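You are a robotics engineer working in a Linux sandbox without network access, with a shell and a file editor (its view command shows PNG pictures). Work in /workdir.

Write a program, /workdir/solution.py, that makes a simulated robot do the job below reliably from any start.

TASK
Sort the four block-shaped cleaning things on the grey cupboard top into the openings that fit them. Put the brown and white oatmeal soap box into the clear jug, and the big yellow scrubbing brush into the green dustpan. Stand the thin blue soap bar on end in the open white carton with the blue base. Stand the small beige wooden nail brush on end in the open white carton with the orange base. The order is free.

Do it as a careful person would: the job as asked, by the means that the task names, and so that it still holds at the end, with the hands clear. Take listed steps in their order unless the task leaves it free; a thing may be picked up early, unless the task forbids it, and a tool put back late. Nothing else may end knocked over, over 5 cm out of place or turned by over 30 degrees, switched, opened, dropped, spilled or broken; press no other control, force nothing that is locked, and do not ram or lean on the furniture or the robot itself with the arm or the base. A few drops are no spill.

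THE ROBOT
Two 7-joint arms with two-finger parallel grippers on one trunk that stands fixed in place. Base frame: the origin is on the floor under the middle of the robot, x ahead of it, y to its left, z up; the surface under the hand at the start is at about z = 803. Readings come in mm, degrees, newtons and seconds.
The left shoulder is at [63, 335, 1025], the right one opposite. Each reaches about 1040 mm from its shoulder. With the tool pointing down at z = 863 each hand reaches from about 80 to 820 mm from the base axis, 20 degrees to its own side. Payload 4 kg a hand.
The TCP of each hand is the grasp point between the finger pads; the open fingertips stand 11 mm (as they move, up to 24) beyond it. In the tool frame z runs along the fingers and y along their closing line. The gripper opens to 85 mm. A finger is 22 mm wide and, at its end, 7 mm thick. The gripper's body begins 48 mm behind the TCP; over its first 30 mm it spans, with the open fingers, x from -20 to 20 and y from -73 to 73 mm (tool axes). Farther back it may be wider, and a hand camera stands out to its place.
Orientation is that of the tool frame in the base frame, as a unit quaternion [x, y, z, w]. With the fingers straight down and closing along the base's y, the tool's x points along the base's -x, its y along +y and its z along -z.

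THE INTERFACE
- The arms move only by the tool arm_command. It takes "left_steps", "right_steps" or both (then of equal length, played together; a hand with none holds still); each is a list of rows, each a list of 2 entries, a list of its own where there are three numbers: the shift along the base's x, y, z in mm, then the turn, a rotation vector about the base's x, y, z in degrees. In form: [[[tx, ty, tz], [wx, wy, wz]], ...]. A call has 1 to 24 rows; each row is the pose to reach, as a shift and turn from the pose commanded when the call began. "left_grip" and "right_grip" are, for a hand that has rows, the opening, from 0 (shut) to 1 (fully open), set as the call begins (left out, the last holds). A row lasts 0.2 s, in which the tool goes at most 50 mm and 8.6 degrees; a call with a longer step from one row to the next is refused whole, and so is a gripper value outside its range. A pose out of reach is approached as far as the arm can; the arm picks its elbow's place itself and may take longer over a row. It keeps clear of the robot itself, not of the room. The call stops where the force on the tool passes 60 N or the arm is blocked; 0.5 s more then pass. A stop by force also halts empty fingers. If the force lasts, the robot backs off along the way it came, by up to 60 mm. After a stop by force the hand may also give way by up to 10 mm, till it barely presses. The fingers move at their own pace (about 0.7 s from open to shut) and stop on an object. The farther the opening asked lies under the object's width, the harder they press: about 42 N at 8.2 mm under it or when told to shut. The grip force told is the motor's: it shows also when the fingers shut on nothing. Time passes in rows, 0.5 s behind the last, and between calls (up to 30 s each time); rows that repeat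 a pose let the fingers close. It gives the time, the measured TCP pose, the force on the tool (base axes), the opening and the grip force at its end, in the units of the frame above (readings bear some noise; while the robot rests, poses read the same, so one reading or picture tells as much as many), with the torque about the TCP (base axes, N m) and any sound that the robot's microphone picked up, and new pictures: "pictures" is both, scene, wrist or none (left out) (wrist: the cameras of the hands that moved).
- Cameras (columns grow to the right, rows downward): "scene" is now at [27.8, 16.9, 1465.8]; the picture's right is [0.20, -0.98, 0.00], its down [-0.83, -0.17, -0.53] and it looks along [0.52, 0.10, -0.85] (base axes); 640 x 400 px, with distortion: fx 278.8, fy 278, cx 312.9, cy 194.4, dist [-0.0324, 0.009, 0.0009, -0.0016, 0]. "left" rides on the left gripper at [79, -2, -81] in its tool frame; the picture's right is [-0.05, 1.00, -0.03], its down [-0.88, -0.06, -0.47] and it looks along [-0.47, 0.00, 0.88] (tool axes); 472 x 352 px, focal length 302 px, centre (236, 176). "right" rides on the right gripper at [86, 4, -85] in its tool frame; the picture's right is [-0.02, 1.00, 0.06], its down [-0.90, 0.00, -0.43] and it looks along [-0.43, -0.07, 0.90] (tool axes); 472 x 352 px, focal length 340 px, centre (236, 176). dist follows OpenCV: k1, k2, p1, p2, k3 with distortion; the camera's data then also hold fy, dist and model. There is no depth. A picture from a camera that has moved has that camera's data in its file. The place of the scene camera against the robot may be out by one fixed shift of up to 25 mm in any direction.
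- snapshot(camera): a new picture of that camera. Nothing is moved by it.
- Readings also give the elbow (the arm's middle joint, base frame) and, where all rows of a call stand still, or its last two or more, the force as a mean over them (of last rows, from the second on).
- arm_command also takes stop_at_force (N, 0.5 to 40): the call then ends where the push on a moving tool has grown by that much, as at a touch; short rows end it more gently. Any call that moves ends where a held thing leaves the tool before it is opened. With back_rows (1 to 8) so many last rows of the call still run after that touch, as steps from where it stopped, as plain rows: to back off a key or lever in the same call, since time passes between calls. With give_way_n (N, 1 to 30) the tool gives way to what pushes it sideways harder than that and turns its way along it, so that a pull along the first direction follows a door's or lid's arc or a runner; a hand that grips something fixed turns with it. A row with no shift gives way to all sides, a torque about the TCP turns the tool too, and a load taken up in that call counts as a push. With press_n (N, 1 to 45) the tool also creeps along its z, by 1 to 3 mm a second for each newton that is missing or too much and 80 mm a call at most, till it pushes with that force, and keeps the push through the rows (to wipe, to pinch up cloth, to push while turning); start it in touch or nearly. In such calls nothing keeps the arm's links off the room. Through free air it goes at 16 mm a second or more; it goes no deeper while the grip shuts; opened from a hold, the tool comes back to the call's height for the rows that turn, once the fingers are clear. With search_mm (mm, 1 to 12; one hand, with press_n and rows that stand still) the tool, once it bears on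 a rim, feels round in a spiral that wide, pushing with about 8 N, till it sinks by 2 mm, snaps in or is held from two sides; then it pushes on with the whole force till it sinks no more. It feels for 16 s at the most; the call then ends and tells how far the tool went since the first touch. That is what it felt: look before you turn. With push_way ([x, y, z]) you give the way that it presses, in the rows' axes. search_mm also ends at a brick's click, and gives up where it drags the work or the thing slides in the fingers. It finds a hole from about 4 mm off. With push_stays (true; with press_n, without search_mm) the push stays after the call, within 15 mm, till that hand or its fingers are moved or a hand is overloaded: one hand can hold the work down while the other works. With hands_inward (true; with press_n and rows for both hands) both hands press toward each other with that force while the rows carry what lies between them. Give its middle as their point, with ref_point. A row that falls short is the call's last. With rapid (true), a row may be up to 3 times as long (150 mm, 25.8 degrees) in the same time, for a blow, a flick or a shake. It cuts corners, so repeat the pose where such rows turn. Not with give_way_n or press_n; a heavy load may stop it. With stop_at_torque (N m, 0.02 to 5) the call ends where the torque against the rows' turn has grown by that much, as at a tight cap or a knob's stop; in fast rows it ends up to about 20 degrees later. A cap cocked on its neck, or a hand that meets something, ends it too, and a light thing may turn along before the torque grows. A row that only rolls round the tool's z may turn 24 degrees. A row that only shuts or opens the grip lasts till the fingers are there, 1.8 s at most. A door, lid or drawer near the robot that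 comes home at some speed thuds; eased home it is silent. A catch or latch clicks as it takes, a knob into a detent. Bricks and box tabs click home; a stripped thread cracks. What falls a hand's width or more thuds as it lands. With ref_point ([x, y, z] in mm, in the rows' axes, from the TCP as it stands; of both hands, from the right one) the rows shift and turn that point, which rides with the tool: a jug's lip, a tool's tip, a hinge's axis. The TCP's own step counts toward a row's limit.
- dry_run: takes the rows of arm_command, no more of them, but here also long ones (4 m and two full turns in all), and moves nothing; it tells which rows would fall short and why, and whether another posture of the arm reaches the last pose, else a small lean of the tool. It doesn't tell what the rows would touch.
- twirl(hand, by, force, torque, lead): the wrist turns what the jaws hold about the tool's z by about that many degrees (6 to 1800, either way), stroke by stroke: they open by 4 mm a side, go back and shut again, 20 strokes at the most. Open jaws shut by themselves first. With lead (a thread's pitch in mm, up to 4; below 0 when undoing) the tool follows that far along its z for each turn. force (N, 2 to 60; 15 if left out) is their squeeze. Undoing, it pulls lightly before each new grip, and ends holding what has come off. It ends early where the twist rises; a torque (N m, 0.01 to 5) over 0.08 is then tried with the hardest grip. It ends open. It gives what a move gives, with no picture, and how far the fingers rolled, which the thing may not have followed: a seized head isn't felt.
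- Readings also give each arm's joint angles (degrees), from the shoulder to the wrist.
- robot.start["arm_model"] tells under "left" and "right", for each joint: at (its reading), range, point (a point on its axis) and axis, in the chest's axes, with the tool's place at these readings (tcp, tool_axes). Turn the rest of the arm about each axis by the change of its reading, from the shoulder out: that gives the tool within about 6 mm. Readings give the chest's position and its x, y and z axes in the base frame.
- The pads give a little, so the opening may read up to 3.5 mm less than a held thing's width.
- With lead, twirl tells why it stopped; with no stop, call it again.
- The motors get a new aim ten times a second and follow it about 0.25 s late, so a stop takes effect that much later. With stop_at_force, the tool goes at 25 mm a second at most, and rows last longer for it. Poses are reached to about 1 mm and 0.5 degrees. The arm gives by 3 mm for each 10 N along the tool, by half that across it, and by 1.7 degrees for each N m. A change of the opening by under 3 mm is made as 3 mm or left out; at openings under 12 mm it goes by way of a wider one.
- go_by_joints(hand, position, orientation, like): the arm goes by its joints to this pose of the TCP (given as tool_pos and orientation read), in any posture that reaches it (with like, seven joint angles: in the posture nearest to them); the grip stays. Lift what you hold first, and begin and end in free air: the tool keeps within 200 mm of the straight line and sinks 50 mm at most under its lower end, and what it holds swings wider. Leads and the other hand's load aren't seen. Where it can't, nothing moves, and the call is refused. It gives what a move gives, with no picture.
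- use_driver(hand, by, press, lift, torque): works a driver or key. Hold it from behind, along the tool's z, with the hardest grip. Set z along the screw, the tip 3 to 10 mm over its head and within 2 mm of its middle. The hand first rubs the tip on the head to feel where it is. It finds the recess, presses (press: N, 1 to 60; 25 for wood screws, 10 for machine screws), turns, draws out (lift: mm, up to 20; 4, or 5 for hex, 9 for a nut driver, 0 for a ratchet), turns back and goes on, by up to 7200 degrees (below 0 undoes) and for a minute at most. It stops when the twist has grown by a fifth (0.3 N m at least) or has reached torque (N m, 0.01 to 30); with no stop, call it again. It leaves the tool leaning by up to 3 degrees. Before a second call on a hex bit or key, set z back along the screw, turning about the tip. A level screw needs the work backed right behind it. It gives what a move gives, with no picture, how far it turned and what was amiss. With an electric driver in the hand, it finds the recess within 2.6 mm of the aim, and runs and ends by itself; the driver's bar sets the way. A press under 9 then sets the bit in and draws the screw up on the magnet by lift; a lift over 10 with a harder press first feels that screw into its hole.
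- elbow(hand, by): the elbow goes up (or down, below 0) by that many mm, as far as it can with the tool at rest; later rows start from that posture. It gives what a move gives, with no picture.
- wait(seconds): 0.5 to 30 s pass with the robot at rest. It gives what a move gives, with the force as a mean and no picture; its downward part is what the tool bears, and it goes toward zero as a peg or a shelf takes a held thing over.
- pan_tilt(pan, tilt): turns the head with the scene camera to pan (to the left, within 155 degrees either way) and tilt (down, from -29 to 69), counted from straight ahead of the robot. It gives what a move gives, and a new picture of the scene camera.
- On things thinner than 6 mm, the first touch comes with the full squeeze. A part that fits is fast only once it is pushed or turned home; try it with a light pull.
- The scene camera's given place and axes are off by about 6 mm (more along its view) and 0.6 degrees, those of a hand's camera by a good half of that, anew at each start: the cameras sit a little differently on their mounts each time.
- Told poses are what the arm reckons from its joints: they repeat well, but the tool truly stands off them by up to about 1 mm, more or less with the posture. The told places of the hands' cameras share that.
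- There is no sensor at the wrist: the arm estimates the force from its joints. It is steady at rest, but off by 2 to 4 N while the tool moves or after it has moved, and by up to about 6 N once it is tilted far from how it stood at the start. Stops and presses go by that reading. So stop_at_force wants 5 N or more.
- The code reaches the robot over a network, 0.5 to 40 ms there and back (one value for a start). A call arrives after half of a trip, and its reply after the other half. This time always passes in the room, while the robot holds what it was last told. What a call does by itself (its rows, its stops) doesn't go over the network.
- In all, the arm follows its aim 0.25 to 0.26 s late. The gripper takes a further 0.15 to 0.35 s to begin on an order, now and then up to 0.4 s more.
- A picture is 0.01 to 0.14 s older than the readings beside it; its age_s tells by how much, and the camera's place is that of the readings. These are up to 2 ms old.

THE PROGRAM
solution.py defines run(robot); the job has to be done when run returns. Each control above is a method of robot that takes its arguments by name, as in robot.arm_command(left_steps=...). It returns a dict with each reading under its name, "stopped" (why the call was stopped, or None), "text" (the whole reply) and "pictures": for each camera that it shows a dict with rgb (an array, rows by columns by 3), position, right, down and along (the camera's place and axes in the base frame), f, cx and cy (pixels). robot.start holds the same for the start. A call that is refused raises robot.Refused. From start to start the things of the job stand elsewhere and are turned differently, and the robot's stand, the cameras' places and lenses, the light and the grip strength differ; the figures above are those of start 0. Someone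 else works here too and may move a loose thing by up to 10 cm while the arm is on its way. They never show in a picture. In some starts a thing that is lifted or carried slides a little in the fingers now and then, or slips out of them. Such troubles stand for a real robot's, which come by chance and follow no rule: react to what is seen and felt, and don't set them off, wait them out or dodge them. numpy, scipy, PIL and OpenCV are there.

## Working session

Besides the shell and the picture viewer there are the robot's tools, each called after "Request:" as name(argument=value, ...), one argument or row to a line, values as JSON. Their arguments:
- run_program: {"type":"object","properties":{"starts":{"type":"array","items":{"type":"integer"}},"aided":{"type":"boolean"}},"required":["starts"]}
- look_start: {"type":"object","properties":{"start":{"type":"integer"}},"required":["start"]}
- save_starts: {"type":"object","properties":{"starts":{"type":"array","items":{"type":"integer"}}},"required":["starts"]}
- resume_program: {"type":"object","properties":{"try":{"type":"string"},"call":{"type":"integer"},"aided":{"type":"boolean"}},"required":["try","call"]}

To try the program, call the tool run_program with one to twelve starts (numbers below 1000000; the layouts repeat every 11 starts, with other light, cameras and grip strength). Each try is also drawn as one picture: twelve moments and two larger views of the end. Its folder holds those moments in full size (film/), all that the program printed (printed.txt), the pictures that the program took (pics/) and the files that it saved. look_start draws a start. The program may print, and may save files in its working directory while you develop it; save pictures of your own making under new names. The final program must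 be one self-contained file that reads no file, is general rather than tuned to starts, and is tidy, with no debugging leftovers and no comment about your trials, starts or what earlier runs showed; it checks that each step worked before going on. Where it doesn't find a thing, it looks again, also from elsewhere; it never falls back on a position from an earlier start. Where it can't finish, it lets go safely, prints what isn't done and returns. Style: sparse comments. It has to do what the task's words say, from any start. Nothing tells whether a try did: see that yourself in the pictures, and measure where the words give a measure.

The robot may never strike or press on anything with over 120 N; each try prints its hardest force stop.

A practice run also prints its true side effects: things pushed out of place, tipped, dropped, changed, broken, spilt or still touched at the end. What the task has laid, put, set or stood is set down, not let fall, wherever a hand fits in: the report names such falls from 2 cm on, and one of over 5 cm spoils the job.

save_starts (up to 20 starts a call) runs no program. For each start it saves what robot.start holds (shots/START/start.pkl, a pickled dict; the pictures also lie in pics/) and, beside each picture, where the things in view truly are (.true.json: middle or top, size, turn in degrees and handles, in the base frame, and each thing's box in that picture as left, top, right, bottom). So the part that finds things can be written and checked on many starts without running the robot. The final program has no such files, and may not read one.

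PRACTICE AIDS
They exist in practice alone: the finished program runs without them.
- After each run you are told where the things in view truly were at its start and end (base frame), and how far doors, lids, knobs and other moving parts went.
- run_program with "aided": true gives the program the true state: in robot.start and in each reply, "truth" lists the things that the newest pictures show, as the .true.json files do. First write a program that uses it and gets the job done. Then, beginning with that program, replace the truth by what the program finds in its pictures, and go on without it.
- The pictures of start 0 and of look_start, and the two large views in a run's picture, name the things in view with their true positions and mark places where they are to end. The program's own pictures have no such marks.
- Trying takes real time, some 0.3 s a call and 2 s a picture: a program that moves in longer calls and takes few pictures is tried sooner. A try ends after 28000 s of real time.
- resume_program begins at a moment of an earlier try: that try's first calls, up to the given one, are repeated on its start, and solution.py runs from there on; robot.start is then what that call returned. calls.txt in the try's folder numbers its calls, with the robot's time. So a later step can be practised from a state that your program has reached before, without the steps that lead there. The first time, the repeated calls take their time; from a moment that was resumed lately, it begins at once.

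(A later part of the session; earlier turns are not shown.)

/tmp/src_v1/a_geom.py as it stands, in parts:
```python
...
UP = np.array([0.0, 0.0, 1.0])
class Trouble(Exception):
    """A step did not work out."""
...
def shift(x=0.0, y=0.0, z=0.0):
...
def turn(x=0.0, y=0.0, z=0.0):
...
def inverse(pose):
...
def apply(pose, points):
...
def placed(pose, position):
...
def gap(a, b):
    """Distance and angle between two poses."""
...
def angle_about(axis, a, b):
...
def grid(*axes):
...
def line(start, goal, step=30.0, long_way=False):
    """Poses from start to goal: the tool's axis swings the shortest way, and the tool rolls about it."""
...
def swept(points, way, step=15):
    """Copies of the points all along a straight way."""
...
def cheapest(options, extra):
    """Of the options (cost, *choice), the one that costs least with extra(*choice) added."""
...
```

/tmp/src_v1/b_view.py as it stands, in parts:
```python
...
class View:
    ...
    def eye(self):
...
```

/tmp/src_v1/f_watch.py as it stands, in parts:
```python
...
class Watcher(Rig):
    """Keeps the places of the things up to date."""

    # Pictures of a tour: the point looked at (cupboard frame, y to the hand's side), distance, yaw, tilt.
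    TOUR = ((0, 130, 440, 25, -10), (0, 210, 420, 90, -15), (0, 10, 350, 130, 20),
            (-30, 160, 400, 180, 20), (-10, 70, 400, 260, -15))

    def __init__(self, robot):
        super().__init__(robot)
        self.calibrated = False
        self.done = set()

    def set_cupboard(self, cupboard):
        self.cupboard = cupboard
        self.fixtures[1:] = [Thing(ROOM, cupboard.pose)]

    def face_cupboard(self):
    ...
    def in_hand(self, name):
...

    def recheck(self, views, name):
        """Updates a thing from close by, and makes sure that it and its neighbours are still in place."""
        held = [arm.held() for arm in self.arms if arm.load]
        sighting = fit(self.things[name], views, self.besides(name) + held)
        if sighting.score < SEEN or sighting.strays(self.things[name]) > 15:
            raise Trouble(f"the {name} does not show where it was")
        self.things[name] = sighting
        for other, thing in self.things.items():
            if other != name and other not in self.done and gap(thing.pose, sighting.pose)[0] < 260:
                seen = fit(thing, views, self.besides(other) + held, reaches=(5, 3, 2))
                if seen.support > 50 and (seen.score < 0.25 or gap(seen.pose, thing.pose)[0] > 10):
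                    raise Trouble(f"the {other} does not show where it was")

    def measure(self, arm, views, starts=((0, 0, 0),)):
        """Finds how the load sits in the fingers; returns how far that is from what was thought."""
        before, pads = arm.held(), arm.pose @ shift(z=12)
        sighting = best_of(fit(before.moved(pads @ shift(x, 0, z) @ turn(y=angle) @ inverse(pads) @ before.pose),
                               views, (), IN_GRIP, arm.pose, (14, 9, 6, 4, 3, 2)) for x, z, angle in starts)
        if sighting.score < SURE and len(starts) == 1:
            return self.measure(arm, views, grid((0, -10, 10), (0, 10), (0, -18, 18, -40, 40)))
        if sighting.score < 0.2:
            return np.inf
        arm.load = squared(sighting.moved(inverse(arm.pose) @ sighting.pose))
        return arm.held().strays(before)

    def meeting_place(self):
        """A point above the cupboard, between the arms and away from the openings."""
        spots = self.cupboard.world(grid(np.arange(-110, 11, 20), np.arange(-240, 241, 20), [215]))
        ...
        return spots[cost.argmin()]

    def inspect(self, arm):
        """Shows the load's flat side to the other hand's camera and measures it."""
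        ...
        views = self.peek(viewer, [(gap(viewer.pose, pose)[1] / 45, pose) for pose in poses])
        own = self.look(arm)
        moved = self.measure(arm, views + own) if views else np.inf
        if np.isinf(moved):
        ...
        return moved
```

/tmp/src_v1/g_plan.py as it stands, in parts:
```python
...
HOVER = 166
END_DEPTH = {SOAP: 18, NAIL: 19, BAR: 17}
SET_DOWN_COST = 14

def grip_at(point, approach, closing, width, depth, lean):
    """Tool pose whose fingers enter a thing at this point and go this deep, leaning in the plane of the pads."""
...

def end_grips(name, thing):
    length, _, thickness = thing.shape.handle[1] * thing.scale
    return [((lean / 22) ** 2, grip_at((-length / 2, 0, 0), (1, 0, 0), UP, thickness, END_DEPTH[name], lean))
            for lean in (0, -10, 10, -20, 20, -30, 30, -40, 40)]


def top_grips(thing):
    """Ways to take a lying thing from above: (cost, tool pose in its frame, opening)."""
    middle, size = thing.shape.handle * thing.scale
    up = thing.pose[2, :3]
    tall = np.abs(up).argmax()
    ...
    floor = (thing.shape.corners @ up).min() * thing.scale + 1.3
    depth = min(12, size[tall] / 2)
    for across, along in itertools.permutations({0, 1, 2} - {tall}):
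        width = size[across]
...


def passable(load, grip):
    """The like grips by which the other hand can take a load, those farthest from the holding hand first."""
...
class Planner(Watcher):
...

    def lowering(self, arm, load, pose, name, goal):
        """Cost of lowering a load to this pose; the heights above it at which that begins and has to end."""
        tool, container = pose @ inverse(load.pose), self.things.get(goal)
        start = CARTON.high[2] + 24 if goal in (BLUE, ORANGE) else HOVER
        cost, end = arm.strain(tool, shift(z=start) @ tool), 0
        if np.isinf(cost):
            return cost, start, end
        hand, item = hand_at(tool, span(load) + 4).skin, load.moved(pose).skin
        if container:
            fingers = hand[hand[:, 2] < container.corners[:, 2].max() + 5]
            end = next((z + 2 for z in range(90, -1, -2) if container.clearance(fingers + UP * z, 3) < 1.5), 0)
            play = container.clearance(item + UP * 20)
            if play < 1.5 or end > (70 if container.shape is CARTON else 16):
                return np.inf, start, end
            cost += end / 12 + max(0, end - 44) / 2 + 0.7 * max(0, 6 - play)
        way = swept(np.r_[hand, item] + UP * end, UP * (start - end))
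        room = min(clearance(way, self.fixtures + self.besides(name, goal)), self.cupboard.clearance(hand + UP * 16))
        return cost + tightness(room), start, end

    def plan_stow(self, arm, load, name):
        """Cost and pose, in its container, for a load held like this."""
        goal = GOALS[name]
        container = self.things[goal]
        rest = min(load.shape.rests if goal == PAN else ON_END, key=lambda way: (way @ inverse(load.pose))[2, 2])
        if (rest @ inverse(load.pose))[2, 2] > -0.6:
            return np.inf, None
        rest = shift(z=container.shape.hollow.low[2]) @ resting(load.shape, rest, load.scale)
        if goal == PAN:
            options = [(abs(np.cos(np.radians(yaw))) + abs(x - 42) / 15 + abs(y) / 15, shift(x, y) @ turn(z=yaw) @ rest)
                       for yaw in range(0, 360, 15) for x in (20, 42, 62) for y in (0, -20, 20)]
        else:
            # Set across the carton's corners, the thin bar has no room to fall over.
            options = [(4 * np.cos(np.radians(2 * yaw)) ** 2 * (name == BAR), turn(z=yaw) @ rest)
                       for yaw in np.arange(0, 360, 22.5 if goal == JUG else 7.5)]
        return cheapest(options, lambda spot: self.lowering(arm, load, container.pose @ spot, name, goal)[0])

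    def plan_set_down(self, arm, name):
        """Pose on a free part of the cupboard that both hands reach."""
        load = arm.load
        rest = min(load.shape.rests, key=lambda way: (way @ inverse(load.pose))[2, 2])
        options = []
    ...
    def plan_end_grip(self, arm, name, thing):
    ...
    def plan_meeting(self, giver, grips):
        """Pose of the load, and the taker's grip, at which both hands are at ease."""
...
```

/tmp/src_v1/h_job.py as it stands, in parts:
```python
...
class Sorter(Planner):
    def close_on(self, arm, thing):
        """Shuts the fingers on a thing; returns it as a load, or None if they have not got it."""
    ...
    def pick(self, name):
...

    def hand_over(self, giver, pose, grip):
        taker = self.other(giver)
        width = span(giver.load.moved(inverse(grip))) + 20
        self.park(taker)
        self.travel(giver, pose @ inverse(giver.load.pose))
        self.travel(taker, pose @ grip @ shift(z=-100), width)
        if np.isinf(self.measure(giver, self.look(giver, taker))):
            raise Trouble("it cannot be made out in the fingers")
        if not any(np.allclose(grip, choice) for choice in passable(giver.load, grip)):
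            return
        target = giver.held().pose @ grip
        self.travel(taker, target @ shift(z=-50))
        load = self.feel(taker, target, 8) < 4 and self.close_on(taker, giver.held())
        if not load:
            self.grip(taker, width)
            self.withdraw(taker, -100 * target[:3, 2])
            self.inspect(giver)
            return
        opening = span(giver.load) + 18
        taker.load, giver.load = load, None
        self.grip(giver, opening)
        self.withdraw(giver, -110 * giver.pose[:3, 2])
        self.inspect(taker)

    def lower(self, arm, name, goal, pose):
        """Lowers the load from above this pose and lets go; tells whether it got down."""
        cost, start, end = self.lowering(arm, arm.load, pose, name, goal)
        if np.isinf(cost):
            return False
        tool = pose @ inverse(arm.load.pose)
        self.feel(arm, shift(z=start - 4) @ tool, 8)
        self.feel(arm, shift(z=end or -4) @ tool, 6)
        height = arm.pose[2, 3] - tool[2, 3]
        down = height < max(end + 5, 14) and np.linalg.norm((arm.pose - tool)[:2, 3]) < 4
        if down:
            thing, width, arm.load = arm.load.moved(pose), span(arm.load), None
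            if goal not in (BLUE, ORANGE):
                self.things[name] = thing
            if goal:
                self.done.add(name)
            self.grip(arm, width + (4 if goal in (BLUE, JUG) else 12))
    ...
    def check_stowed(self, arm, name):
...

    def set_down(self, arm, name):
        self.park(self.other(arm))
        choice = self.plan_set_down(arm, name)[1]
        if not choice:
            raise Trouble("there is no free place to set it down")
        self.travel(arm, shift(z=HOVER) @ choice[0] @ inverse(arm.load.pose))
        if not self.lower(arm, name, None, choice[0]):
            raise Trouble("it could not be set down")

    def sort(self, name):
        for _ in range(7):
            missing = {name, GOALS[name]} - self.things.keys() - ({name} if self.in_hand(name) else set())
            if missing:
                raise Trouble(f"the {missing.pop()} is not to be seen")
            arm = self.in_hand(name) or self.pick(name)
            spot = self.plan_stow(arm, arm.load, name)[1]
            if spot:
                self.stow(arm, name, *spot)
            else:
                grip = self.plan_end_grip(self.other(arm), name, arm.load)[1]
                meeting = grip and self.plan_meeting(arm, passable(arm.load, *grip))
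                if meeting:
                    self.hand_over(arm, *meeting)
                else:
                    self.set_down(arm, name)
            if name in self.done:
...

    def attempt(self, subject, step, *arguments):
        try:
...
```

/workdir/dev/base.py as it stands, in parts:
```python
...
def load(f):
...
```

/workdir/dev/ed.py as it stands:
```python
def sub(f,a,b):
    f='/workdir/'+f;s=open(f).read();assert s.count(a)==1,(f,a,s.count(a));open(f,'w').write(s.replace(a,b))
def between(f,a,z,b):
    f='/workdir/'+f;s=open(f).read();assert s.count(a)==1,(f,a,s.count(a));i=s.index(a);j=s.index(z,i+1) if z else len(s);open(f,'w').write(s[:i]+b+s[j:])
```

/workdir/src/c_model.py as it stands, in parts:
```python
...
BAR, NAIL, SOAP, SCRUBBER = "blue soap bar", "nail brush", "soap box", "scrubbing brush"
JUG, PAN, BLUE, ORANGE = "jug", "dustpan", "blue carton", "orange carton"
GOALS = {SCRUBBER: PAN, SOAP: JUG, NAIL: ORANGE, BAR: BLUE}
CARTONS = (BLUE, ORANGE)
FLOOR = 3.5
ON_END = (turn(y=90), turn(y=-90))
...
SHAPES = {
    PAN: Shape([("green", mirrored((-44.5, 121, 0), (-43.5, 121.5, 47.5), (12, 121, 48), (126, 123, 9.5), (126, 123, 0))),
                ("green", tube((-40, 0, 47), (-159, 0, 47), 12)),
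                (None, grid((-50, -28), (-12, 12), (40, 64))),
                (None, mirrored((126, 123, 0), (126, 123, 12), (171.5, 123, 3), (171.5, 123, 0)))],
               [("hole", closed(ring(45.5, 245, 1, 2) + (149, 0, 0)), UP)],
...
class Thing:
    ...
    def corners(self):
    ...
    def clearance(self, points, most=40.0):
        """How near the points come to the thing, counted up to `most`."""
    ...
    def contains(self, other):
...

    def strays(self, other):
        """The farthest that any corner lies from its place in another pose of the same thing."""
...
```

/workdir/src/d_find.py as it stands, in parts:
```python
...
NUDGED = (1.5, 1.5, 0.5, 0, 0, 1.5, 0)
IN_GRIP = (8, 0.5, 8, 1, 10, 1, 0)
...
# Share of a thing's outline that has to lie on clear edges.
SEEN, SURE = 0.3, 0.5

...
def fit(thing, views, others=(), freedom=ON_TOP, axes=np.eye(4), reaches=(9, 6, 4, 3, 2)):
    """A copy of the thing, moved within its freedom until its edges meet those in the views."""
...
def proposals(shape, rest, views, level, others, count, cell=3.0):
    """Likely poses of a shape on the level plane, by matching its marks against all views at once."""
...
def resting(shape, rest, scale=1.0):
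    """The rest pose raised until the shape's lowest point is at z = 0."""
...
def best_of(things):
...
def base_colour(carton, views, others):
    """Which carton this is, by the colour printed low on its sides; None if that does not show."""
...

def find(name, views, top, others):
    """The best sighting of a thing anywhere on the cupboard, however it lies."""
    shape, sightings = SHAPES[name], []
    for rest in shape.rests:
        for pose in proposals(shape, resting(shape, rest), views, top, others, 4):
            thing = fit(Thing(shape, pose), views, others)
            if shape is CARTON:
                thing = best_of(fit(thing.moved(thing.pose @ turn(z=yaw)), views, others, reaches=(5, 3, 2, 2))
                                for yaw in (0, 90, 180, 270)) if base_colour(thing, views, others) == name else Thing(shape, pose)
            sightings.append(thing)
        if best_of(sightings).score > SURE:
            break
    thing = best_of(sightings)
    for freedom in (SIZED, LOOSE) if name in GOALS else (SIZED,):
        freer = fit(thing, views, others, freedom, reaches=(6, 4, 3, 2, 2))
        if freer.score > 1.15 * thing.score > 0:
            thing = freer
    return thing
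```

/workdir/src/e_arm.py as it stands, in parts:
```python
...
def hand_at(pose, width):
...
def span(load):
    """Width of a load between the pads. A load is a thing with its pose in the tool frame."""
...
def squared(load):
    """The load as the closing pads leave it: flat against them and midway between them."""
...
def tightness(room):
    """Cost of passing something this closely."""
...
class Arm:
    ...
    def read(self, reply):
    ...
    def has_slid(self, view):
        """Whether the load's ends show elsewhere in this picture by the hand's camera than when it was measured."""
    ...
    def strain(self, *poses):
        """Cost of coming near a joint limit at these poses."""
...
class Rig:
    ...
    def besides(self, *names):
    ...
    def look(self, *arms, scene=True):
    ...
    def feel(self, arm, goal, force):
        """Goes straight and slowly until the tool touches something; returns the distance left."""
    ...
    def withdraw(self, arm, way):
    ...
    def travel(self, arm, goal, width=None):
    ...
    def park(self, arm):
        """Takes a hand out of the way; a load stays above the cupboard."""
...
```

```bash
cd /workdir && cat dev/fake.py; echo -----; cat lg; echo ----; cat dev/show.py; echo ----; cat dev/off.py; echo ---; cat dev/moves.py; ls runs | tail -30; ls dev
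```

```text
# kinematic stand-in for the robot: planning only
exec(open('/workdir/dev/off.py').read())
ST=pickle.load(open('/workdir/shots/0/start.pkl','rb'))
Arm.has_slid=lambda s,v:not s.load_view
class FR:
    start=ST
    class Refused(Exception):pass
class Fake(Sorter):
    def __init__(s,top,poses):
        super().__init__(FR);s.set_cupboard(Thing(CUPBOARD,top));s.calibrated=True;s.unsure=False
        s.things={n:Thing(SHAPES[n],p) for n,p in poses.items()};s.log=[];s.rows=0
        for a in s.arms:a.pose=a.parking
    def call(s,*a,**k):return {}
    def look(s,*a,**k):return [1]
    def play(s,arm,path,**o):arm.pose=path[-1];arm.elbow=np.array([0,0,2000.]);s.rows+=len(path)+3.5;return False
    def grip(s,arm,w):arm.width=w;s.rows+=7
    def close_on(s,arm,thing):
        l=squared(thing.moved(inverse(arm.pose)@thing.pose));arm.width=span(l);return l
    def recheck(s,*a):pass
    def take_stock(s,*a):pass
    def measure(s,*a):return 0
    def check_stowed(s,arm,name):
        v=s.peek_into(arm,s.things[GOALS[name]].position+UP*120)
        if not v:s.log.append('NOPEEK')
    def plan_pick(s,name):
        t=time.time();a,g,w=super().plan_pick(name);T=s.things[name].pose@g
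        s.log.append(f'{name[:4]}:{a.hand[0]} ln{np.degrees(np.arcsin(T[2,0])):.0f} rl{np.degrees(np.arcsin(T[2,1])):.0f} c{s.reaching(a,name,g,w):.1f} ({time.time()-t:.0f}s)');return a,g,w
    def lower(s,arm,name,goal,pose):
        c,a,b=s.lowering(arm,arm.load,pose,name,goal);T=pose@inverse(arm.load.pose)
        s.log.append(f'{"SETDOWN" if not goal else ">"}{arm.hand[0]} ln{np.degrees(np.arcsin(T[2,0])):.0f} c{c:.1f} f{b};');return super().lower(arm,name,goal,pose)
def trial(top,poses,tag):
    f=Fake(top,poses);t=time.time()
    for n in list(GOALS)*2:
        if n in f.done:continue
        try:f.sort(n)
        except Trouble as e:
            f.log.append(f'TROUBLE {n} {e};')
            if f.in_hand(n):break
    print(tag,'OK' if len(f.done)==4 else 'FAIL',f'{time.time()-t:.0f}s cpu {f.rows/5:.0f}s',' '.join(f.log),flush=True);return f
if __name__=='__main__' and len(sys.argv)>1 and sys.argv[0].endswith('fake.py'):
    for k in eval(sys.argv[1]):trial(*pickle.load(open(f'/workdir/dev/layout{k}.pkl','rb')),k)
-----
#!/bin/bash
# lg dir from to [all]
awk -v a=${2:-0} -v b=${3:-99999} '$1>=a && $1<=b' /workdir/runs/$1/log.txt | sed -E 's/(left|right) joints allow.*//; s/  */ /g; s/stop_at_force/saf/; s/the force on the tool changed by as much as was asked.*/touch/' | if [ -z "$4" ]; then grep -v -E '^ ?[0-9.]+ \. ' ; else cat; fi | uniq | cut -c1-${W:-190}
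----
exec(open('/workdir/dev/off.py').read())
ims=[];a=sys.argv[3:]
for d,idx in zip(a[::2],a[1::2]):
    V,top=loadlog('/workdir/runs/'+d)
    for i in eval(idx):
        v=V[i];im=draw(v,list(v.things.values())+list(v.held.values()),float(sys.argv[2])*(472/640 if v.camera=='scene' else 1))
        cv2.putText(im,f'{d[9:]} {i} {v.tag}',(4,16),0,.55,(255,0,255),1);ims.append(im)
mont(ims,int(sys.argv[1]),'/workdir/v/m.png')
----
import sys,glob,pickle,time,os
sys.path.insert(0,'/workdir/dev')
from mont import mont
for _f in sorted(glob.glob('/workdir/src/*.py')): exec(compile(open(_f).read(),_f,'exec'))
np.set_printoptions(precision=1,suppress=True,linewidth=200)
def toolpose(st,h):
    T=shift(*st[h+'_tool_pos']);T[:3,:3]=Rotation.from_quat(st[h+'_orientation']).as_matrix();return T
def loadrun(d):
    S=pickle.load(open(d+'/shots.pkl','rb'))
    M={c:Mount() for c in ('left','right','scene')}
    V=[]
    for p in S:
        c=p['cam']
        parts=[] if c=='scene' else [apply(toolpose(p['state'],c),b) for b in finger_blocks(p['state'][c+'_grip_width'])]
        v=View(c,p,M[c],parts)
        v.tag=p['tag'];v.truth=p['truth'];v.state=p['state'];V.append(v)
    return V,M
def loadcal(d,cal=None):
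    V,M=loadrun(d);f=(cal or d)+'/cal.pkl'
    if not os.path.exists(f):
        calibrate([v for v in V if v.tag!='sill'],shift(480,50,800),M);pickle.dump({c:m.__dict__ for c,m in M.items()},open(f,'wb'))
    for c,x in pickle.load(open(f,'rb')).items():M[c].__dict__.update(x)
    return V
def rect(v,T,a,b,res,gridstep=0):
    xs=np.arange(a,-a,-res);ys=np.arange(b,-b,-res)
    im=sample(v.rgb,v.project(apply(T,grid(xs,ys,[0]))).reshape(len(xs),len(ys),2)).copy()
    if gridstep:
        g=gridstep
        for x in np.arange(-(a//g)*g,a,g):
            for y in np.arange(-(b//g)*g,b,g):
                cv2.circle(im,(int(round((b-y)/res)),int(round((a-x)/res))),2 if x==0 and y==0 else 1,(255,0,0) if x%(5*g) or y%(5*g) else (0,255,255),-1)
    return im
def tpose(t):
    T=shift(*t['centre'])@turn(z=t['yaw'])
    if t['name'] in('dustpan','measuring jug','light bulb box'):T[2,3]=t['foot_top_z'][0]
    if t['name']=='measuring jug':T=T@shift(-14)
    return T
TN={PAN:'dustpan',JUG:'measuring jug',BLUE:'light bulb box',ORANGE:'light bulb box',BAR:BAR,NAIL:NAIL,SOAP:SOAP,SCRUBBER:SCRUBBER}
def terr(name,th,truth):
    c=[tpose(t) for t in truth if t['name']==TN[name]]
    if not c:return None
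    T=min(c,key=lambda T:gap(T,th.pose)[0]);D=inverse(T)@th.pose;p=180 if name in(NAIL,BAR) else 360

    return np.r_[D[:3,3],(heading(D)+p/2)%p-p/2]
def draw(v,things,k=1,crop=None):
    im=cv2.resize(v.rgb,None,fx=k,fy=k,interpolation=cv2.INTER_CUBIC)
    m=cv2.resize(v.map('free'),None,fx=k,fy=k,interpolation=cv2.INTER_NEAREST)==0
    im[m]=im[m]*.7+np.array([0,0,60])
    for th in things:
        for cue,pts,px,n in outline(v,th,unhidden(v,th,[o for o in things if o is not th and o.shape is not CUPBOARD])):
            for p in px: cv2.circle(im,tuple(np.round((p+.5)*k-.5).astype(int)),0 if k<2 else 1,(255,0,0) if cue!='plain' else (255,0,255),-1)
    if crop is not None:
        c=(v.project(np.array(crop[0]))+.5)*k;r=crop[1]
        im=cv2.getRectSubPix(im,(r,r),(float(np.clip(round(c[0]),0,im.shape[1]-1))+.5,float(np.clip(round(c[1]),0,im.shape[0]-1))+.5))
    return im
def loadlog(d):
    S=pickle.load(open(d+'/shots.pkl','rb'));ms,top=pickle.load(open(d+'/state.pkl','rb'))
    M={c:Mount() for c in ms}
    for c in ms:M[c].__dict__.update(ms[c])
    V=[]
    for p in S:
        v=View(p['cam'],p,M[p['cam']],p.get('parts',[]));v.truth=p['truth'];v.tag=p['tag'];v.arms=p.get('arms')
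        v.things={n:Thing(SHAPES[n],*x) for n,x in p.get('things',{}).items()};v.held={n:Thing(SHAPES[n],*x) for n,x in p.get('held',{}).items()};V.append(v)
    return V,top
---
# movements of things that are not in hand, from the aid's truth
import pickle,sys,numpy as np
for d in sys.argv[1:]:
    S=pickle.load(open('/workdir/runs/'+d+'/shots.pkl','rb'));last={};print(d)
    for i,p in enumerate(S):
        T=p['truth'] or []
        for t in [t for t in T if 'yaw' in t and 'tilt' in t]:
            n=t['name'];c=np.array(t['centre'])
            if n in p.get('held',{}):last.pop(n,None);last[n]=None;continue
            if n=='light bulb box':
                ks=[k for k in last if k.startswith('box')]
                if len(ks)<2 and all(np.linalg.norm(last[k][0]-c)>20 for k in ks):n='box%d'%len(ks)
                else:n=min(ks,key=lambda k:np.linalg.norm(last[k][0]-c))
            if n in last:
                l=last[n]
                if l is None:print(f"  {p['t']:.0f} v{i} {n} released at {c} tilt {t['tilt']} yaw {t['yaw']}")
                elif np.linalg.norm(l[0]-c)>2.5 or abs(l[2]-t['tilt'])>2 or abs((l[1]-t['yaw']+180)%360-180)>3:print(f"  {l[3]:.0f}-{p['t']:.0f} v{i} {n} moved {c-l[0]} yaw {(t['yaw']-l[1]+180)%360-180:.0f} tilt {t['tilt']}")
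            last[n]=(c,t['yaw'],t['tilt'],p['t'])
002_start9
003_start0
004_start11
005_start11
006_start0
006_start1
006_start10
006_start11
006_start2
006_start3
006_start4
006_start5
006_start6
006_start7
006_start8
006_start9
007_start0
008_start0
008_start1
008_start2
008_start3
008_start4
008_start5
009_start0
010_start11
011_start11
012_start11
013_start1
base.py
cup.pkl
e1.py
e2.py
e3.py
ed.py
fake.py
layout0.pkl
layout1.pkl
layout10.pkl
layout11.pkl
layout2.pkl
layout3.pkl
layout4.pkl
layout5.pkl
layout6.pkl
layout7.pkl
layout8.pkl
layout9.pkl
log.py
mont.py
moves.py
off.py
pm.py
probe.py
probe_carton.py
shapefit.py
shapefit2.py
show.py
```

View /workdir/start0/pics/000_scene.png

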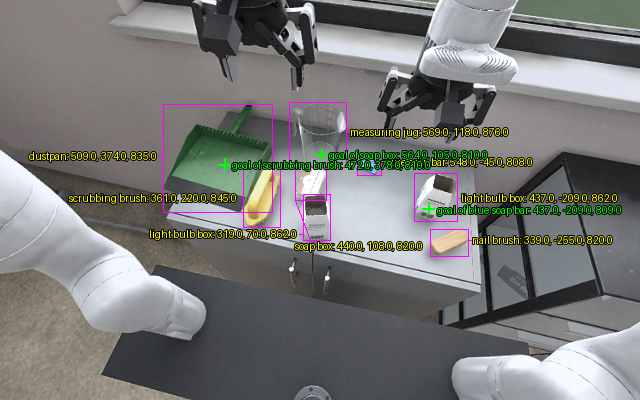

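```bash
cd /workdir && for i in 0 1 2 3 4 5; do grep take_stock runs/008_start$i/log.txt | sed -E 's/\[[^]]*\]//g; s/  */ /g; s/take_stock v[0-9-]*//' | sed -n '1p;$p'; done; cat t7.py | head -30; cat t15.py | head -40
```

```text
 61.0  dustpa 0.58 | scrubb 0.70 | blue c 0.63 | orange 0.63 | blue s 0.83 | nail b 0.82 | soap b 0.62 | jug 0.47 
 497.6  dustpa 0.66 | blue c 0.63 | orange 0.62 | scrubb 0.82 | jug 0.47 
 60.4  dustpa 0.61 | scrubb 0.79 tilt4 | blue c 0.70 | orange 0.66 | blue s 0.79 | nail b 0.85 | soap b 0.56 | jug 0.62 
 616.0  dustpa 0.60 | blue c 0.71 | orange 0.68 | jug 0.57 | scrubb 0.70 | soap b 0.55 tilt90
 63.3  dustpa 0.58 | scrubb 0.69 | blue c 0.64 | orange 0.62 | blue s 0.82 | nail b 0.86 | soap b 0.62 | jug 0.47 
 490.2  dustpa 0.65 | blue c 0.64 | orange 0.63 | scrubb 0.80 | jug 0.47 
 60.4  dustpa 0.55 | scrubb 0.71 | blue c 0.63 | orange 0.62 | blue s 0.77 | nail b 0.86 | soap b 0.64 | jug 0.56 
2590.8  dustpa 0.62 | blue c 0.65 | orange 0.62 | blue s 0.77 | nail b 0.85 | jug 0.56 | scrubb 0.59 sc1.03 | soap b 0.67 tilt175
 61.3  dustpa 0.58 | scrubb 0.68 | blue c 0.73 | orange 0.66 | blue s 0.87 | nail b 0.89 | soap b 0.61 | jug 0.62 
1076.3  dustpa 0.68 | orange 0.64 | jug 0.53 | scrubb 0.79 | soap b 0.56 tilt90
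 60.4  dustpa 0.63 | scrubb 0.70 | blue c 0.69 | orange 0.58 | blue s 0.82 | nail b 0.85 | soap b 0.62 | jug 0.61 
 660.6  dustpa 0.66 | blue c 0.69 | orange 0.60 | jug 0.55 | scrubb 0.77 | soap b 0.52 tilt90
exec(open('dev/off.py').read())
P=pickle.load(open('dev/cup.pkl','rb'))
for s in eval(sys.argv[1]):
    V=[v for v in loadcal(f'runs/006_start{s}') if v.tag!='sill'];tr=V[0].truth
    raw=loadrun(f'runs/006_start{s}')[0][0]
    c0=find_cupboard([raw],shift(480,0,803),[0])
    t0=time.time();cb=find_cupboard(V,c0.pose,(-14,0,14))
    print('==',s,'first',c0.position-cb.position,round(heading(c0.pose)-heading(cb.pose),1),round(c0.score,2),'fine',cb.position-P[s][:3,3],round(cb.score,2),round(time.time()-t0,1))
    found={};o=[];dz=[]
    for name,sh in SHAPES.items():
        oth=list(found.values())
        th=found[name]=find(name,V,cb.pose,oth)
        e=terr(name,th,tr);X=apply(inverse(cb.pose),th.position)
        dz.append(fit(th,V,oth,(30,30,10,0,0,20,0),reaches=(3,2,2)).position[2]-th.position[2]+cb.position[2]-P[s][2,3])
        o.append(f'{name[:6]} {e[0]:.1f},{e[1]:.1f},{e[3]:.0f} s{th.score:.2f} X{X[0]:.0f}'+(f' sc{th.scale:.2f}' if th.scale!=1 else ''))
    print(' | '.join(o));print('   dz',np.array(dz),round(np.mean(dz),1),round(time.time()-t0,1),flush=True)
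exec(open('/workdir/dev/off.py').read())
import re
rng=np.random.default_rng(0);A={};B={}
for d in ['008_start%d'%i for i in range(6)]:
    V,top=loadlog('/workdir/runs/'+d);idx=sorted({int(m[1]) for l in open(f'/workdir/runs/{d}/log.txt') if (m:=re.search(r'recheck .* v(\d+)',l))})
    for i in [i for i in idx if i<170]:
        T={n:(t.moved(t.pose@shift(0,2.3)) if n in CARTONS else t) for n,t in V[i].things.items()}
        for n,t in T.items():
            e=terr(n,t,[x for x in V[i].truth+V[i+1].truth if 'yaw' in x])
            if e is None or np.linalg.norm(e[:2])>8:continue
            oth=[x for k,x in T.items() if k!=n]+list(V[i].held.values())
            s=fit(t,V[i:i+2],oth,NUDGED,reaches=(5,3,2))
            if s.support>50:A.setdefault(n,[]).append(s.score)
            a=rng.uniform(0,6.28);r=rng.uniform(25,100)
            s=fit(t.moved(shift(r*np.cos(a),r*np.sin(a))@t.pose),V[i:i+2],oth,NUDGED,reaches=(5,3,2))
            if s.support>50:B.setdefault(n,[]).append(s.score)
for n in A:print(f'{n:16}',len(A[n]),np.round(np.percentile(A[n],[0,2,10,50])*100),np.round(np.percentile(B[n],[50,75,90,100])*100))
```

```bash
cd /workdir && cat > /tmp/e1.py <<'EOF'
exec(open('/workdir/dev/ed.py').read())
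sub('src/c_model.py','''    def strays(self, other):''','''    def overlaps(self, other):
        return min(self.clearance(other.skin), other.clearance(self.skin)) < -8

    def strays(self, other):''')
between('src/d_find.py','def find(name, views, top, others):','    thing = best_of(sightings)\n    for freedom','''def find(name, views, top, others):
    """The best sighting of a thing anywhere on the cupboard, however it lies."""
    shape = SHAPES[name]
    sightings = [Thing(shape, top)]
    for rest in shape.rests:
        for pose in proposals(shape, resting(shape, rest), views, top, others, 4):
            inside = any(other.shape.hollow and other.contains(Thing(shape, pose)) for other in others)
            thing = fit(Thing(shape, shift(z=FLOOR * inside) @ pose), views, others)
            if name in CARTONS:
                if base_colour(thing, views, others) != name:
                    continue
                thing = best_of(fit(thing.moved(thing.pose @ turn(z=yaw)), views, others, reaches=(5, 3, 2, 2))
                                for yaw in (0, 90, 180, 270))
            if not any(other.score > min(thing.score, SURE) and other.overlaps(thing) for other in others):
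                sightings.append(thing)
        if best_of(sightings).score > SURE:
            break
''')

# watcher
sub('src/f_watch.py','''        self.done = set()
''','''        self.done = set()
        self.doubted = []
''')
between('src/f_watch.py','    def recheck(self, views, name):','    def meeting_place','''    def recheck(self, views, name):
        """Updates a thing from close by, and makes sure that it and its neighbours are still in place."""
        before, held = self.things[name], [arm.held() for arm in self.arms if arm.load]
        sighting = fit(before, views, self.besides(name) + held)
        if sighting.score < SEEN or gap(sighting.pose, before.pose)[0] > 12 or sighting.strays(before) > 25:
            raise Trouble(f"the {name} does not show where it was")
        self.things[name] = sighting
        for other, thing in self.things.items():
            if other == name or other in self.done or gap(thing.pose, sighting.pose)[0] > 260:
                continue
            seen = fit(thing, views, self.besides(other) + held, NUDGED, reaches=(5, 3, 2))
            if seen.support > 50 and seen.score < GONE and self.doubted.count(other) < 2:
                self.doubted.append(other)
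                raise Trouble(f"the {other} does not show where it was")

    def measure(self, arm, views):
        """Finds how the load sits in the fingers; returns how far that is from what was thought."""
        before, pads = arm.held(), arm.pose @ shift(z=12)
        starts = [pads @ shift(x, 0, z) @ turn(y=angle) @ inverse(pads) @ before.pose for x, z, angle in self.SLIDES]
        sighting = max((fit(before.moved(pose), views, (), IN_GRIP, arm.pose, (14, 9, 6, 4, 3, 2)) for pose in starts),
                       key=lambda thing: thing.score - thing.strays(before) / 500)
        if sighting.score < GONE:
            raise Trouble("the load cannot be made out in the fingers")
        arm.load = squared(sighting.moved(inverse(arm.pose) @ sighting.pose))
        return arm.held().strays(before)

''')
sub('src/f_watch.py','''            (-30, 160, 400, 180, 20), (-10, 70, 400, 260, -15))
''','''            (-30, 160, 400, 180, 20), (-10, 70, 400, 260, -15))
    # How a load may have moved in the fingers: across and along them, and turned between the pads.
    SLIDES = np.r_[grid((0, -10, 10, -20, 20), (0, -10, 10, 20), [0]), grid((0, -12, 12), (0, 10), (-18, 18, -40, 40))]
''')
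between('src/f_watch.py','''        own = self.look(arm)
''',None,'''        if not views:
            raise Trouble("the other hand has no view of the load")
        own = self.look(arm)
        moved = self.measure(arm, views + own)
        arm.load_view = own[0]
        return moved
''')
sub('src/d_find.py','SEEN, SURE = 0.3, 0.5','GONE, SEEN, SURE = 0.22, 0.3, 0.5')
EOF
python /tmp/e1.py; grep -h measure runs/008_start*/log.txt | sed -E 's/  */ /g' | awk '{print $8}' | sort -n | tr '\n' ' '; echo; grep -h recheck runs/008_start[01245]/log.txt | sed -E 's/  */ /g; s/err\[[^]]*\]//; s/tilt [0-9./]*//' | cut -d'|' -f1 | awk '{print $(NF-2), $(NF-3)}' | sort -n | head -30 | tr '\n' ';'
```

```text
0.33 0.33 0.36 0.36 0.39 0.39 0.40 0.40 0.40 0.40 0.42 0.42 0.44 0.45 0.45 0.45 0.45 0.46 0.46 0.46 0.47 0.47 0.47 0.48 0.48 0.48 0.50 0.50 0.50 0.51 0.52 0.52 0.52 0.52 0.54 0.55 0.57 0.58 0.58 0.59 0.59 0.60 0.61 0.61 0.61 0.62 0.62 0.62 0.62 0.63 0.63 0.64 0.64 0.64 0.65 0.65 0.65 0.65 0.67 0.67 0.68 0.69 0.69 0.69 0.69 0.71 0.73 0.76 15. 54. 104. 464. 486. 
0.11 jug;0.21 c;0.43 b;0.45 jug;0.46 b;0.48 b;0.49 b;0.49 b;0.50 jug;0.51 b;0.51 b;0.51 b;0.52 b;0.52 b;0.53 b;0.53 c;0.53 jug;0.54 b;0.54 jug;0.55 c;0.55 jug;0.56 b;0.56 c;0.57 b;0.57 jug;0.58 b;0.58 b;0.58 b;0.59 jug;0.60 jug;
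```

```bash
cd /workdir && cat > /tmp/e2.py <<'EOF'
exec(open('/workdir/dev/ed.py').read())
sub('src/g_plan.py','END_DEPTH = {SOAP: 18, NAIL: 19, BAR: 17}\nSET_DOWN_COST = 14','END_DEPTH = {SOAP: 16, NAIL: 19, BAR: 16}\nHAND_OVER_COST, SET_DOWN_COST = 4, 14')
between('src/g_plan.py','def end_grips(name, thing):','def top_grips','''def end_grips(name, thing):
    """Ways to hold a thing by its end: (cost, tool pose in its frame)."""
    length, _, thickness = thing.shape.handle[1] * thing.scale
    behind = 15 * (GOALS[name] == JUG)
    return [((lean / 22) ** 2, grip_at((-length / 2 - behind, 0, 0), (1, 0, 0), UP, thickness,
                                       END_DEPTH[name] + behind / np.cos(np.radians(lean)), lean))
            for lean in (0, -10, 10, -20, 20, -30, 30, -40, 40)]


''')
between('src/g_plan.py','    def lowering(self','    def plan_set_down','''    def lowering(self, arm, load, pose, name, goal):
        """Cost of lowering a load to this pose, and the tool's poses above it, at the entry, and where it lets go."""
        container, holding = self.things.get(goal), inverse(load.pose)
        start, twist, fall = HOVER, 0, 0
        if goal in CARTONS:
            start = container.shape.high[2] + 24
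        if goal == BLUE:
            # The bar enters along the mouth's longer side; turned inside, it lets the fingers go deeper.
            skew = (angle_about(UP, container.pose[:3, 1], pose[:3, 1]) + 90) % 180 - 90
            twist = np.clip(skew, -25, 25) - skew
        above = placed(turn(z=twist) @ pose, pose.position if False else pose[:3, 3] + UP * start) @ holding
        cost = arm.strain(pose @ holding, above) + abs(twist) / 60
        if np.isinf(cost):
            return cost, None
        hand = hand_at(np.eye(4), span(load) + 4).skin
        if container:
            fingers = apply(pose @ holding, hand)
            fingers = fingers[fingers[:, 2] < container.corners[:, 2].max() + 5]
            margin = 0.5 if goal == BLUE else 2.5
            fall = next((z + 1 for z in range(90, -1, -1) if container.clearance(fingers + UP * z, 3) < margin), 0)
            play = container.clearance(load.moved(pose).skin)
            if play < 1 or fall > (70 if goal in CARTONS else 40):
                return np.inf, None
            cost += fall / 12 + max(0, fall - (44 if goal in CARTONS else 17)) / 2 + max(0, 6 - play) * (0.2 if twist else 0.7)
        skin, end = np.r_[hand, load.skin], shift(z=fall) @ pose @ holding
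        way = np.r_[swept(apply(above, skin), UP * (fall - start)), apply(end, skin)]
        room = min(clearance(way, self.fixtures + self.besides(name, goal)), self.cupboard.clearance(apply(end, hand) + UP * 16))
        return cost + tightness(room), (above, shift(z=-48) @ above, end if fall else shift(z=-4) @ end)

    def plan_stow(self, arm, load, name):
        """Cost and pose, in its container, for a load held like this."""
        goal, holding = GOALS[name], inverse(load.pose)
        container = self.things[goal]
        rest = min(load.shape.rests if goal == PAN else ON_END, key=lambda way: (way @ holding)[2, 2])
        if (rest @ holding)[2, 2] > -0.6:
            return np.inf, None
        rest = shift(z=FLOOR) @ resting(load.shape, rest, load.scale)
        if goal == JUG:
            knuckles = apply(rest @ holding, (0, 0, -32))
            rest = shift(*np.clip(-knuckles[:2], -8, 8)) @ rest
        if goal == PAN:
            options = [(abs(np.cos(np.radians(yaw))) + abs(x - 42) / 15 + abs(y) / 15, shift(x, y) @ turn(z=yaw) @ rest)
                       for yaw in range(0, 360, 15) for x in (20, 42, 62) for y in (0, -20, 20)]
        else:
            options = [(0, turn(z=yaw) @ rest) for yaw in np.arange(0, 360, 22.5 if goal == JUG else 7.5)]
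        return cheapest(options, lambda spot: self.lowering(arm, load, container.pose @ spot, name, goal)[0])

''')
sub('src/g_plan.py','pose.position if False else ','')
sub('src/g_plan.py','''    depth = min(12, size[tall] / 2)
''','''    depth = min(19, size[tall] - 4)
''')
EOF
python /tmp/e2.py; sed -n 26,52p src/g_plan.py
```

```text
def top_grips(thing):
    """Ways to take a lying thing from above: (cost, tool pose in its frame, opening)."""
    middle, size = thing.shape.handle * thing.scale
    up = thing.pose[2, :3]
    tall = np.abs(up).argmax()
    down = -np.sign(up[tall]) * np.eye(3)[tall]
    floor = (thing.shape.corners @ up).min() * thing.scale + 1.3
    depth = min(19, size[tall] - 4)
    for across, along in itertools.permutations({0, 1, 2} - {tall}):
        width = size[across]
        if width > 70:
            continue
        tips = grid((-11, 11), (-width / 2 - 7, width / 2 + 7), [fingertip(width)])
        offsets = [offset for offset in (0, -10, 10, -20, 20, -30, 30) if abs(offset) <= max(0, size[along] / 2 - 9)]
        for sense, offset, lean, roll in itertools.product((1, -1), offsets, range(-48, 49, 12), (0, -9, 9, -18, 18, -26, 26)):
            point = middle + down * (depth - size[tall] / 2) + offset * np.eye(3)[along]
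            rolled = turn(*roll * np.eye(3)[along])[:3, :3]
            grip = grip_at(point, rolled @ down, sense * rolled[:, across], width, 12, lean)
            lift = max(0, floor - (apply(grip, tips) @ up).min())
            grip = grip @ shift(z=-lift / max(0.3, -grip[:3, 2] @ up))
            bite = min((apply(grip, tips[side::2] * (1, width / (width + 14), 1)) - middle).dot(down).max() for side in (0, 1))
            if bite > min(0, 14 - size[tall] / 2):
                cost = (lean / 24) ** 2 + abs(roll) / 4 + (offset / 14) ** 2
                slant = 24 * np.tan(np.radians(abs(roll)))
                yield cost, grip, min(OPEN, width + slant + 18)
                yield cost + 1, grip, min(OPEN, width + slant + 9)
```

```bash
cd /workdir && cat > /tmp/e3.py <<'EOF'
exec(open('/workdir/dev/ed.py').read())
sub('src/g_plan.py','    depth = min(19, size[tall] - 4)\n','    depth = min(19, size[tall] - 4) if tall else 5\n')
between('src/h_job.py','    def hand_over(self','    def check_stowed','''    def hand_over(self, giver, pose, grip):
        taker = self.other(giver)
        width = span(giver.load.moved(inverse(grip))) + 20
        self.park(taker)
        self.travel(giver, pose @ inverse(giver.load.pose))
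        self.travel(taker, pose @ grip @ shift(z=-100), width)
        moved = self.measure(giver, self.look(giver, taker))
        if moved > 12 or not any(np.allclose(grip, choice) for choice in passable(giver.load, grip)):
            return
        target = giver.held().pose @ grip
        self.travel(taker, target @ shift(z=-50))
        load = self.feel(taker, target, 8) < 4 and self.close_on(taker, giver.held())
        if not load:
            self.grip(taker, width)
            self.withdraw(taker, -100 * target[:3, 2])
            self.inspect(giver)
            return
        opening = span(giver.load) + 18
        taker.load, giver.load = load, None
        self.grip(giver, opening)
        self.withdraw(giver, -110 * giver.pose[:3, 2])
        self.inspect(taker)

    def let_go(self, arm, thing, goal):
        """Opens the fingers on a load that is to stand like this; tells whether it has left them."""
        held, width, arm.load = arm.load, span(arm.load), None
        self.grip(arm, width + (3.5 if goal in (BLUE, JUG) else 12))
        if goal in (JUG, *CARTONS):
            # Shut again, the fingers cannot wedge in the opening, and they show that they are empty.
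            lowest = hand_at(arm.pose, width).corners[:, 2].min()
            self.withdraw(arm, UP * max(0, thing.corners[:, 2].max() + 6 - lowest))
            arm.load = self.close_on(arm, held.moved(arm.pose @ held.pose))
        return not arm.load

    def lower(self, arm, name, goal, pose):
        """Lowers the load from above this pose and lets go; tells whether it is down."""
        stations = self.lowering(arm, arm.load, pose, name, goal)[1]
        if not stations:
            return False
        above, entry, end = stations
        thing = arm.load.moved(pose)
        try:
            if self.feel(arm, shift(z=-4) @ above, 8) > 4 or self.feel(arm, entry, 6) > 4:
                return False
            if goal:
                self.recheck(self.look(arm), goal)
            self.feel(arm, end, 6)
            if gap(arm.pose, end)[0] > 5 and gap(arm.held().pose, pose)[0] > 20:
                return False
            if not any(self.let_go(arm, thing, goal) for _ in range(2)):
                return False
            if goal not in CARTONS:
                self.things[name] = thing
            return True
        finally:
            self.play(arm, line(arm.pose, entry, 8) * int(arm.pose[2, 3] < entry[2, 3]))
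            self.play(arm, line(arm.pose, above, 12))

    def hover(self, arm, name, goal, pose):
        self.park(self.other(arm))
        self.travel(arm, self.lowering(arm, arm.load, pose, name, goal)[1][0])

    def stow(self, arm, name, spot):
        goal = GOALS[name]
        try:
            self.hover(arm, name, goal, self.things[goal].pose @ spot)
            views = self.look(arm)
            if goal == PAN:
                self.measure(arm, views)
            elif arm.has_slid(views[0]):
                if self.inspect(arm) < 2.5:
                    arm.load_view = views[0]
                return
            self.recheck(views, goal)
            down = self.lower(arm, name, goal, self.things[goal].pose @ spot)
        finally:
            # What leaves the hand on this way counts as inside until it is seen elsewhere.
            if not arm.load:
                self.done.add(name)
        if not down:
            self.inspect(arm)
            raise Trouble(f"it did not go into the {goal}")
        self.check_stowed(arm, name)

''')
between('src/h_job.py','    def set_down(self','    def attempt','''    def set_down(self, arm, name):
        choice = self.plan_set_down(arm, name)[1]
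        if not choice:
            raise Trouble("there is no free place to set it down")
        self.hover(arm, name, None, *choice)
        if not self.lower(arm, name, None, *choice):
            raise Trouble("it could not be set down")

    def sort(self, name):
        for _ in range(10):
            arm = self.in_hand(name) or self.pick(name)
            cost, spot = self.plan_stow(arm, arm.load, name)
            passed_cost, grip = self.plan_end_grip(self.other(arm), name, arm.load)
            meeting = passed_cost + HAND_OVER_COST < cost and self.plan_meeting(arm, passable(arm.load, *grip))
            if meeting:
                self.hand_over(arm, *meeting)
            elif spot:
                self.stow(arm, name, *spot)
            else:
                self.set_down(arm, name)
            if name in self.done:
                return
        raise Trouble("it keeps needing a new grip")

''')
EOF
python /tmp/e3.py; cat runs/008_start5/printed.txt; ./lg 008_start5 | grep -E "TROUBLE|take_stock" | cut -c1-250
```

```text
soap box: the right hand finds no clear way
survey: the left hand has lost what it held
nail brush: the left hand has lost what it held
The scrubbing brush is in the dustpan.
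The soap box is in the jug.
The nail brush is in the orange carton.
The blue soap bar is in the blue carton.
 60.4 take_stock v1-11 dustpa 0.63 [476. 291. 800.] | scrubb 0.70 [355. 109. 842.] | blue c 0.69 [ 485. -170. 800.] | orange 0.58 [ 621. -212. 800.] | blue s 0.82 [ 413. -255. 804.] | nail b
 182.3 TROUBLE in hand_over left the right hand finds no clear way
 205.3 TROUBLE in survey the left hand has lost what it held
 258.2 take_stock v32-42 dustpa 0.64 [477. 292. 800.] | blue c 0.68 [ 485. -170. 800.] | orange 0.60 [ 622. -213. 800.] | blue s 0.82 [ 413. -255. 804.] | nail b 0.86 [351. 15. 817.] | jug 0
 393.8 TROUBLE in pick nail brush the left hand has lost what it held
 453.7 take_stock v66-76 dustpa 0.66 [477. 292. 800.] | blue c 0.68 [ 485. -170. 800.] | orange 0.60 [ 621. -213. 800.] | blue s 0.79 [ 413. -255. 804.] | jug 0.55 [577. 52. 800.] | scrubb 0
 660.6 take_stock v105-115 dustpa 0.66 [477. 292. 800.] | blue c 0.69 [ 486. -169. 800.] | orange 0.60 [ 622. -212. 800.] | jug 0.55 [577. 52. 800.] | scrubb 0.77 [435. 288. 846.] | soap b 0
```

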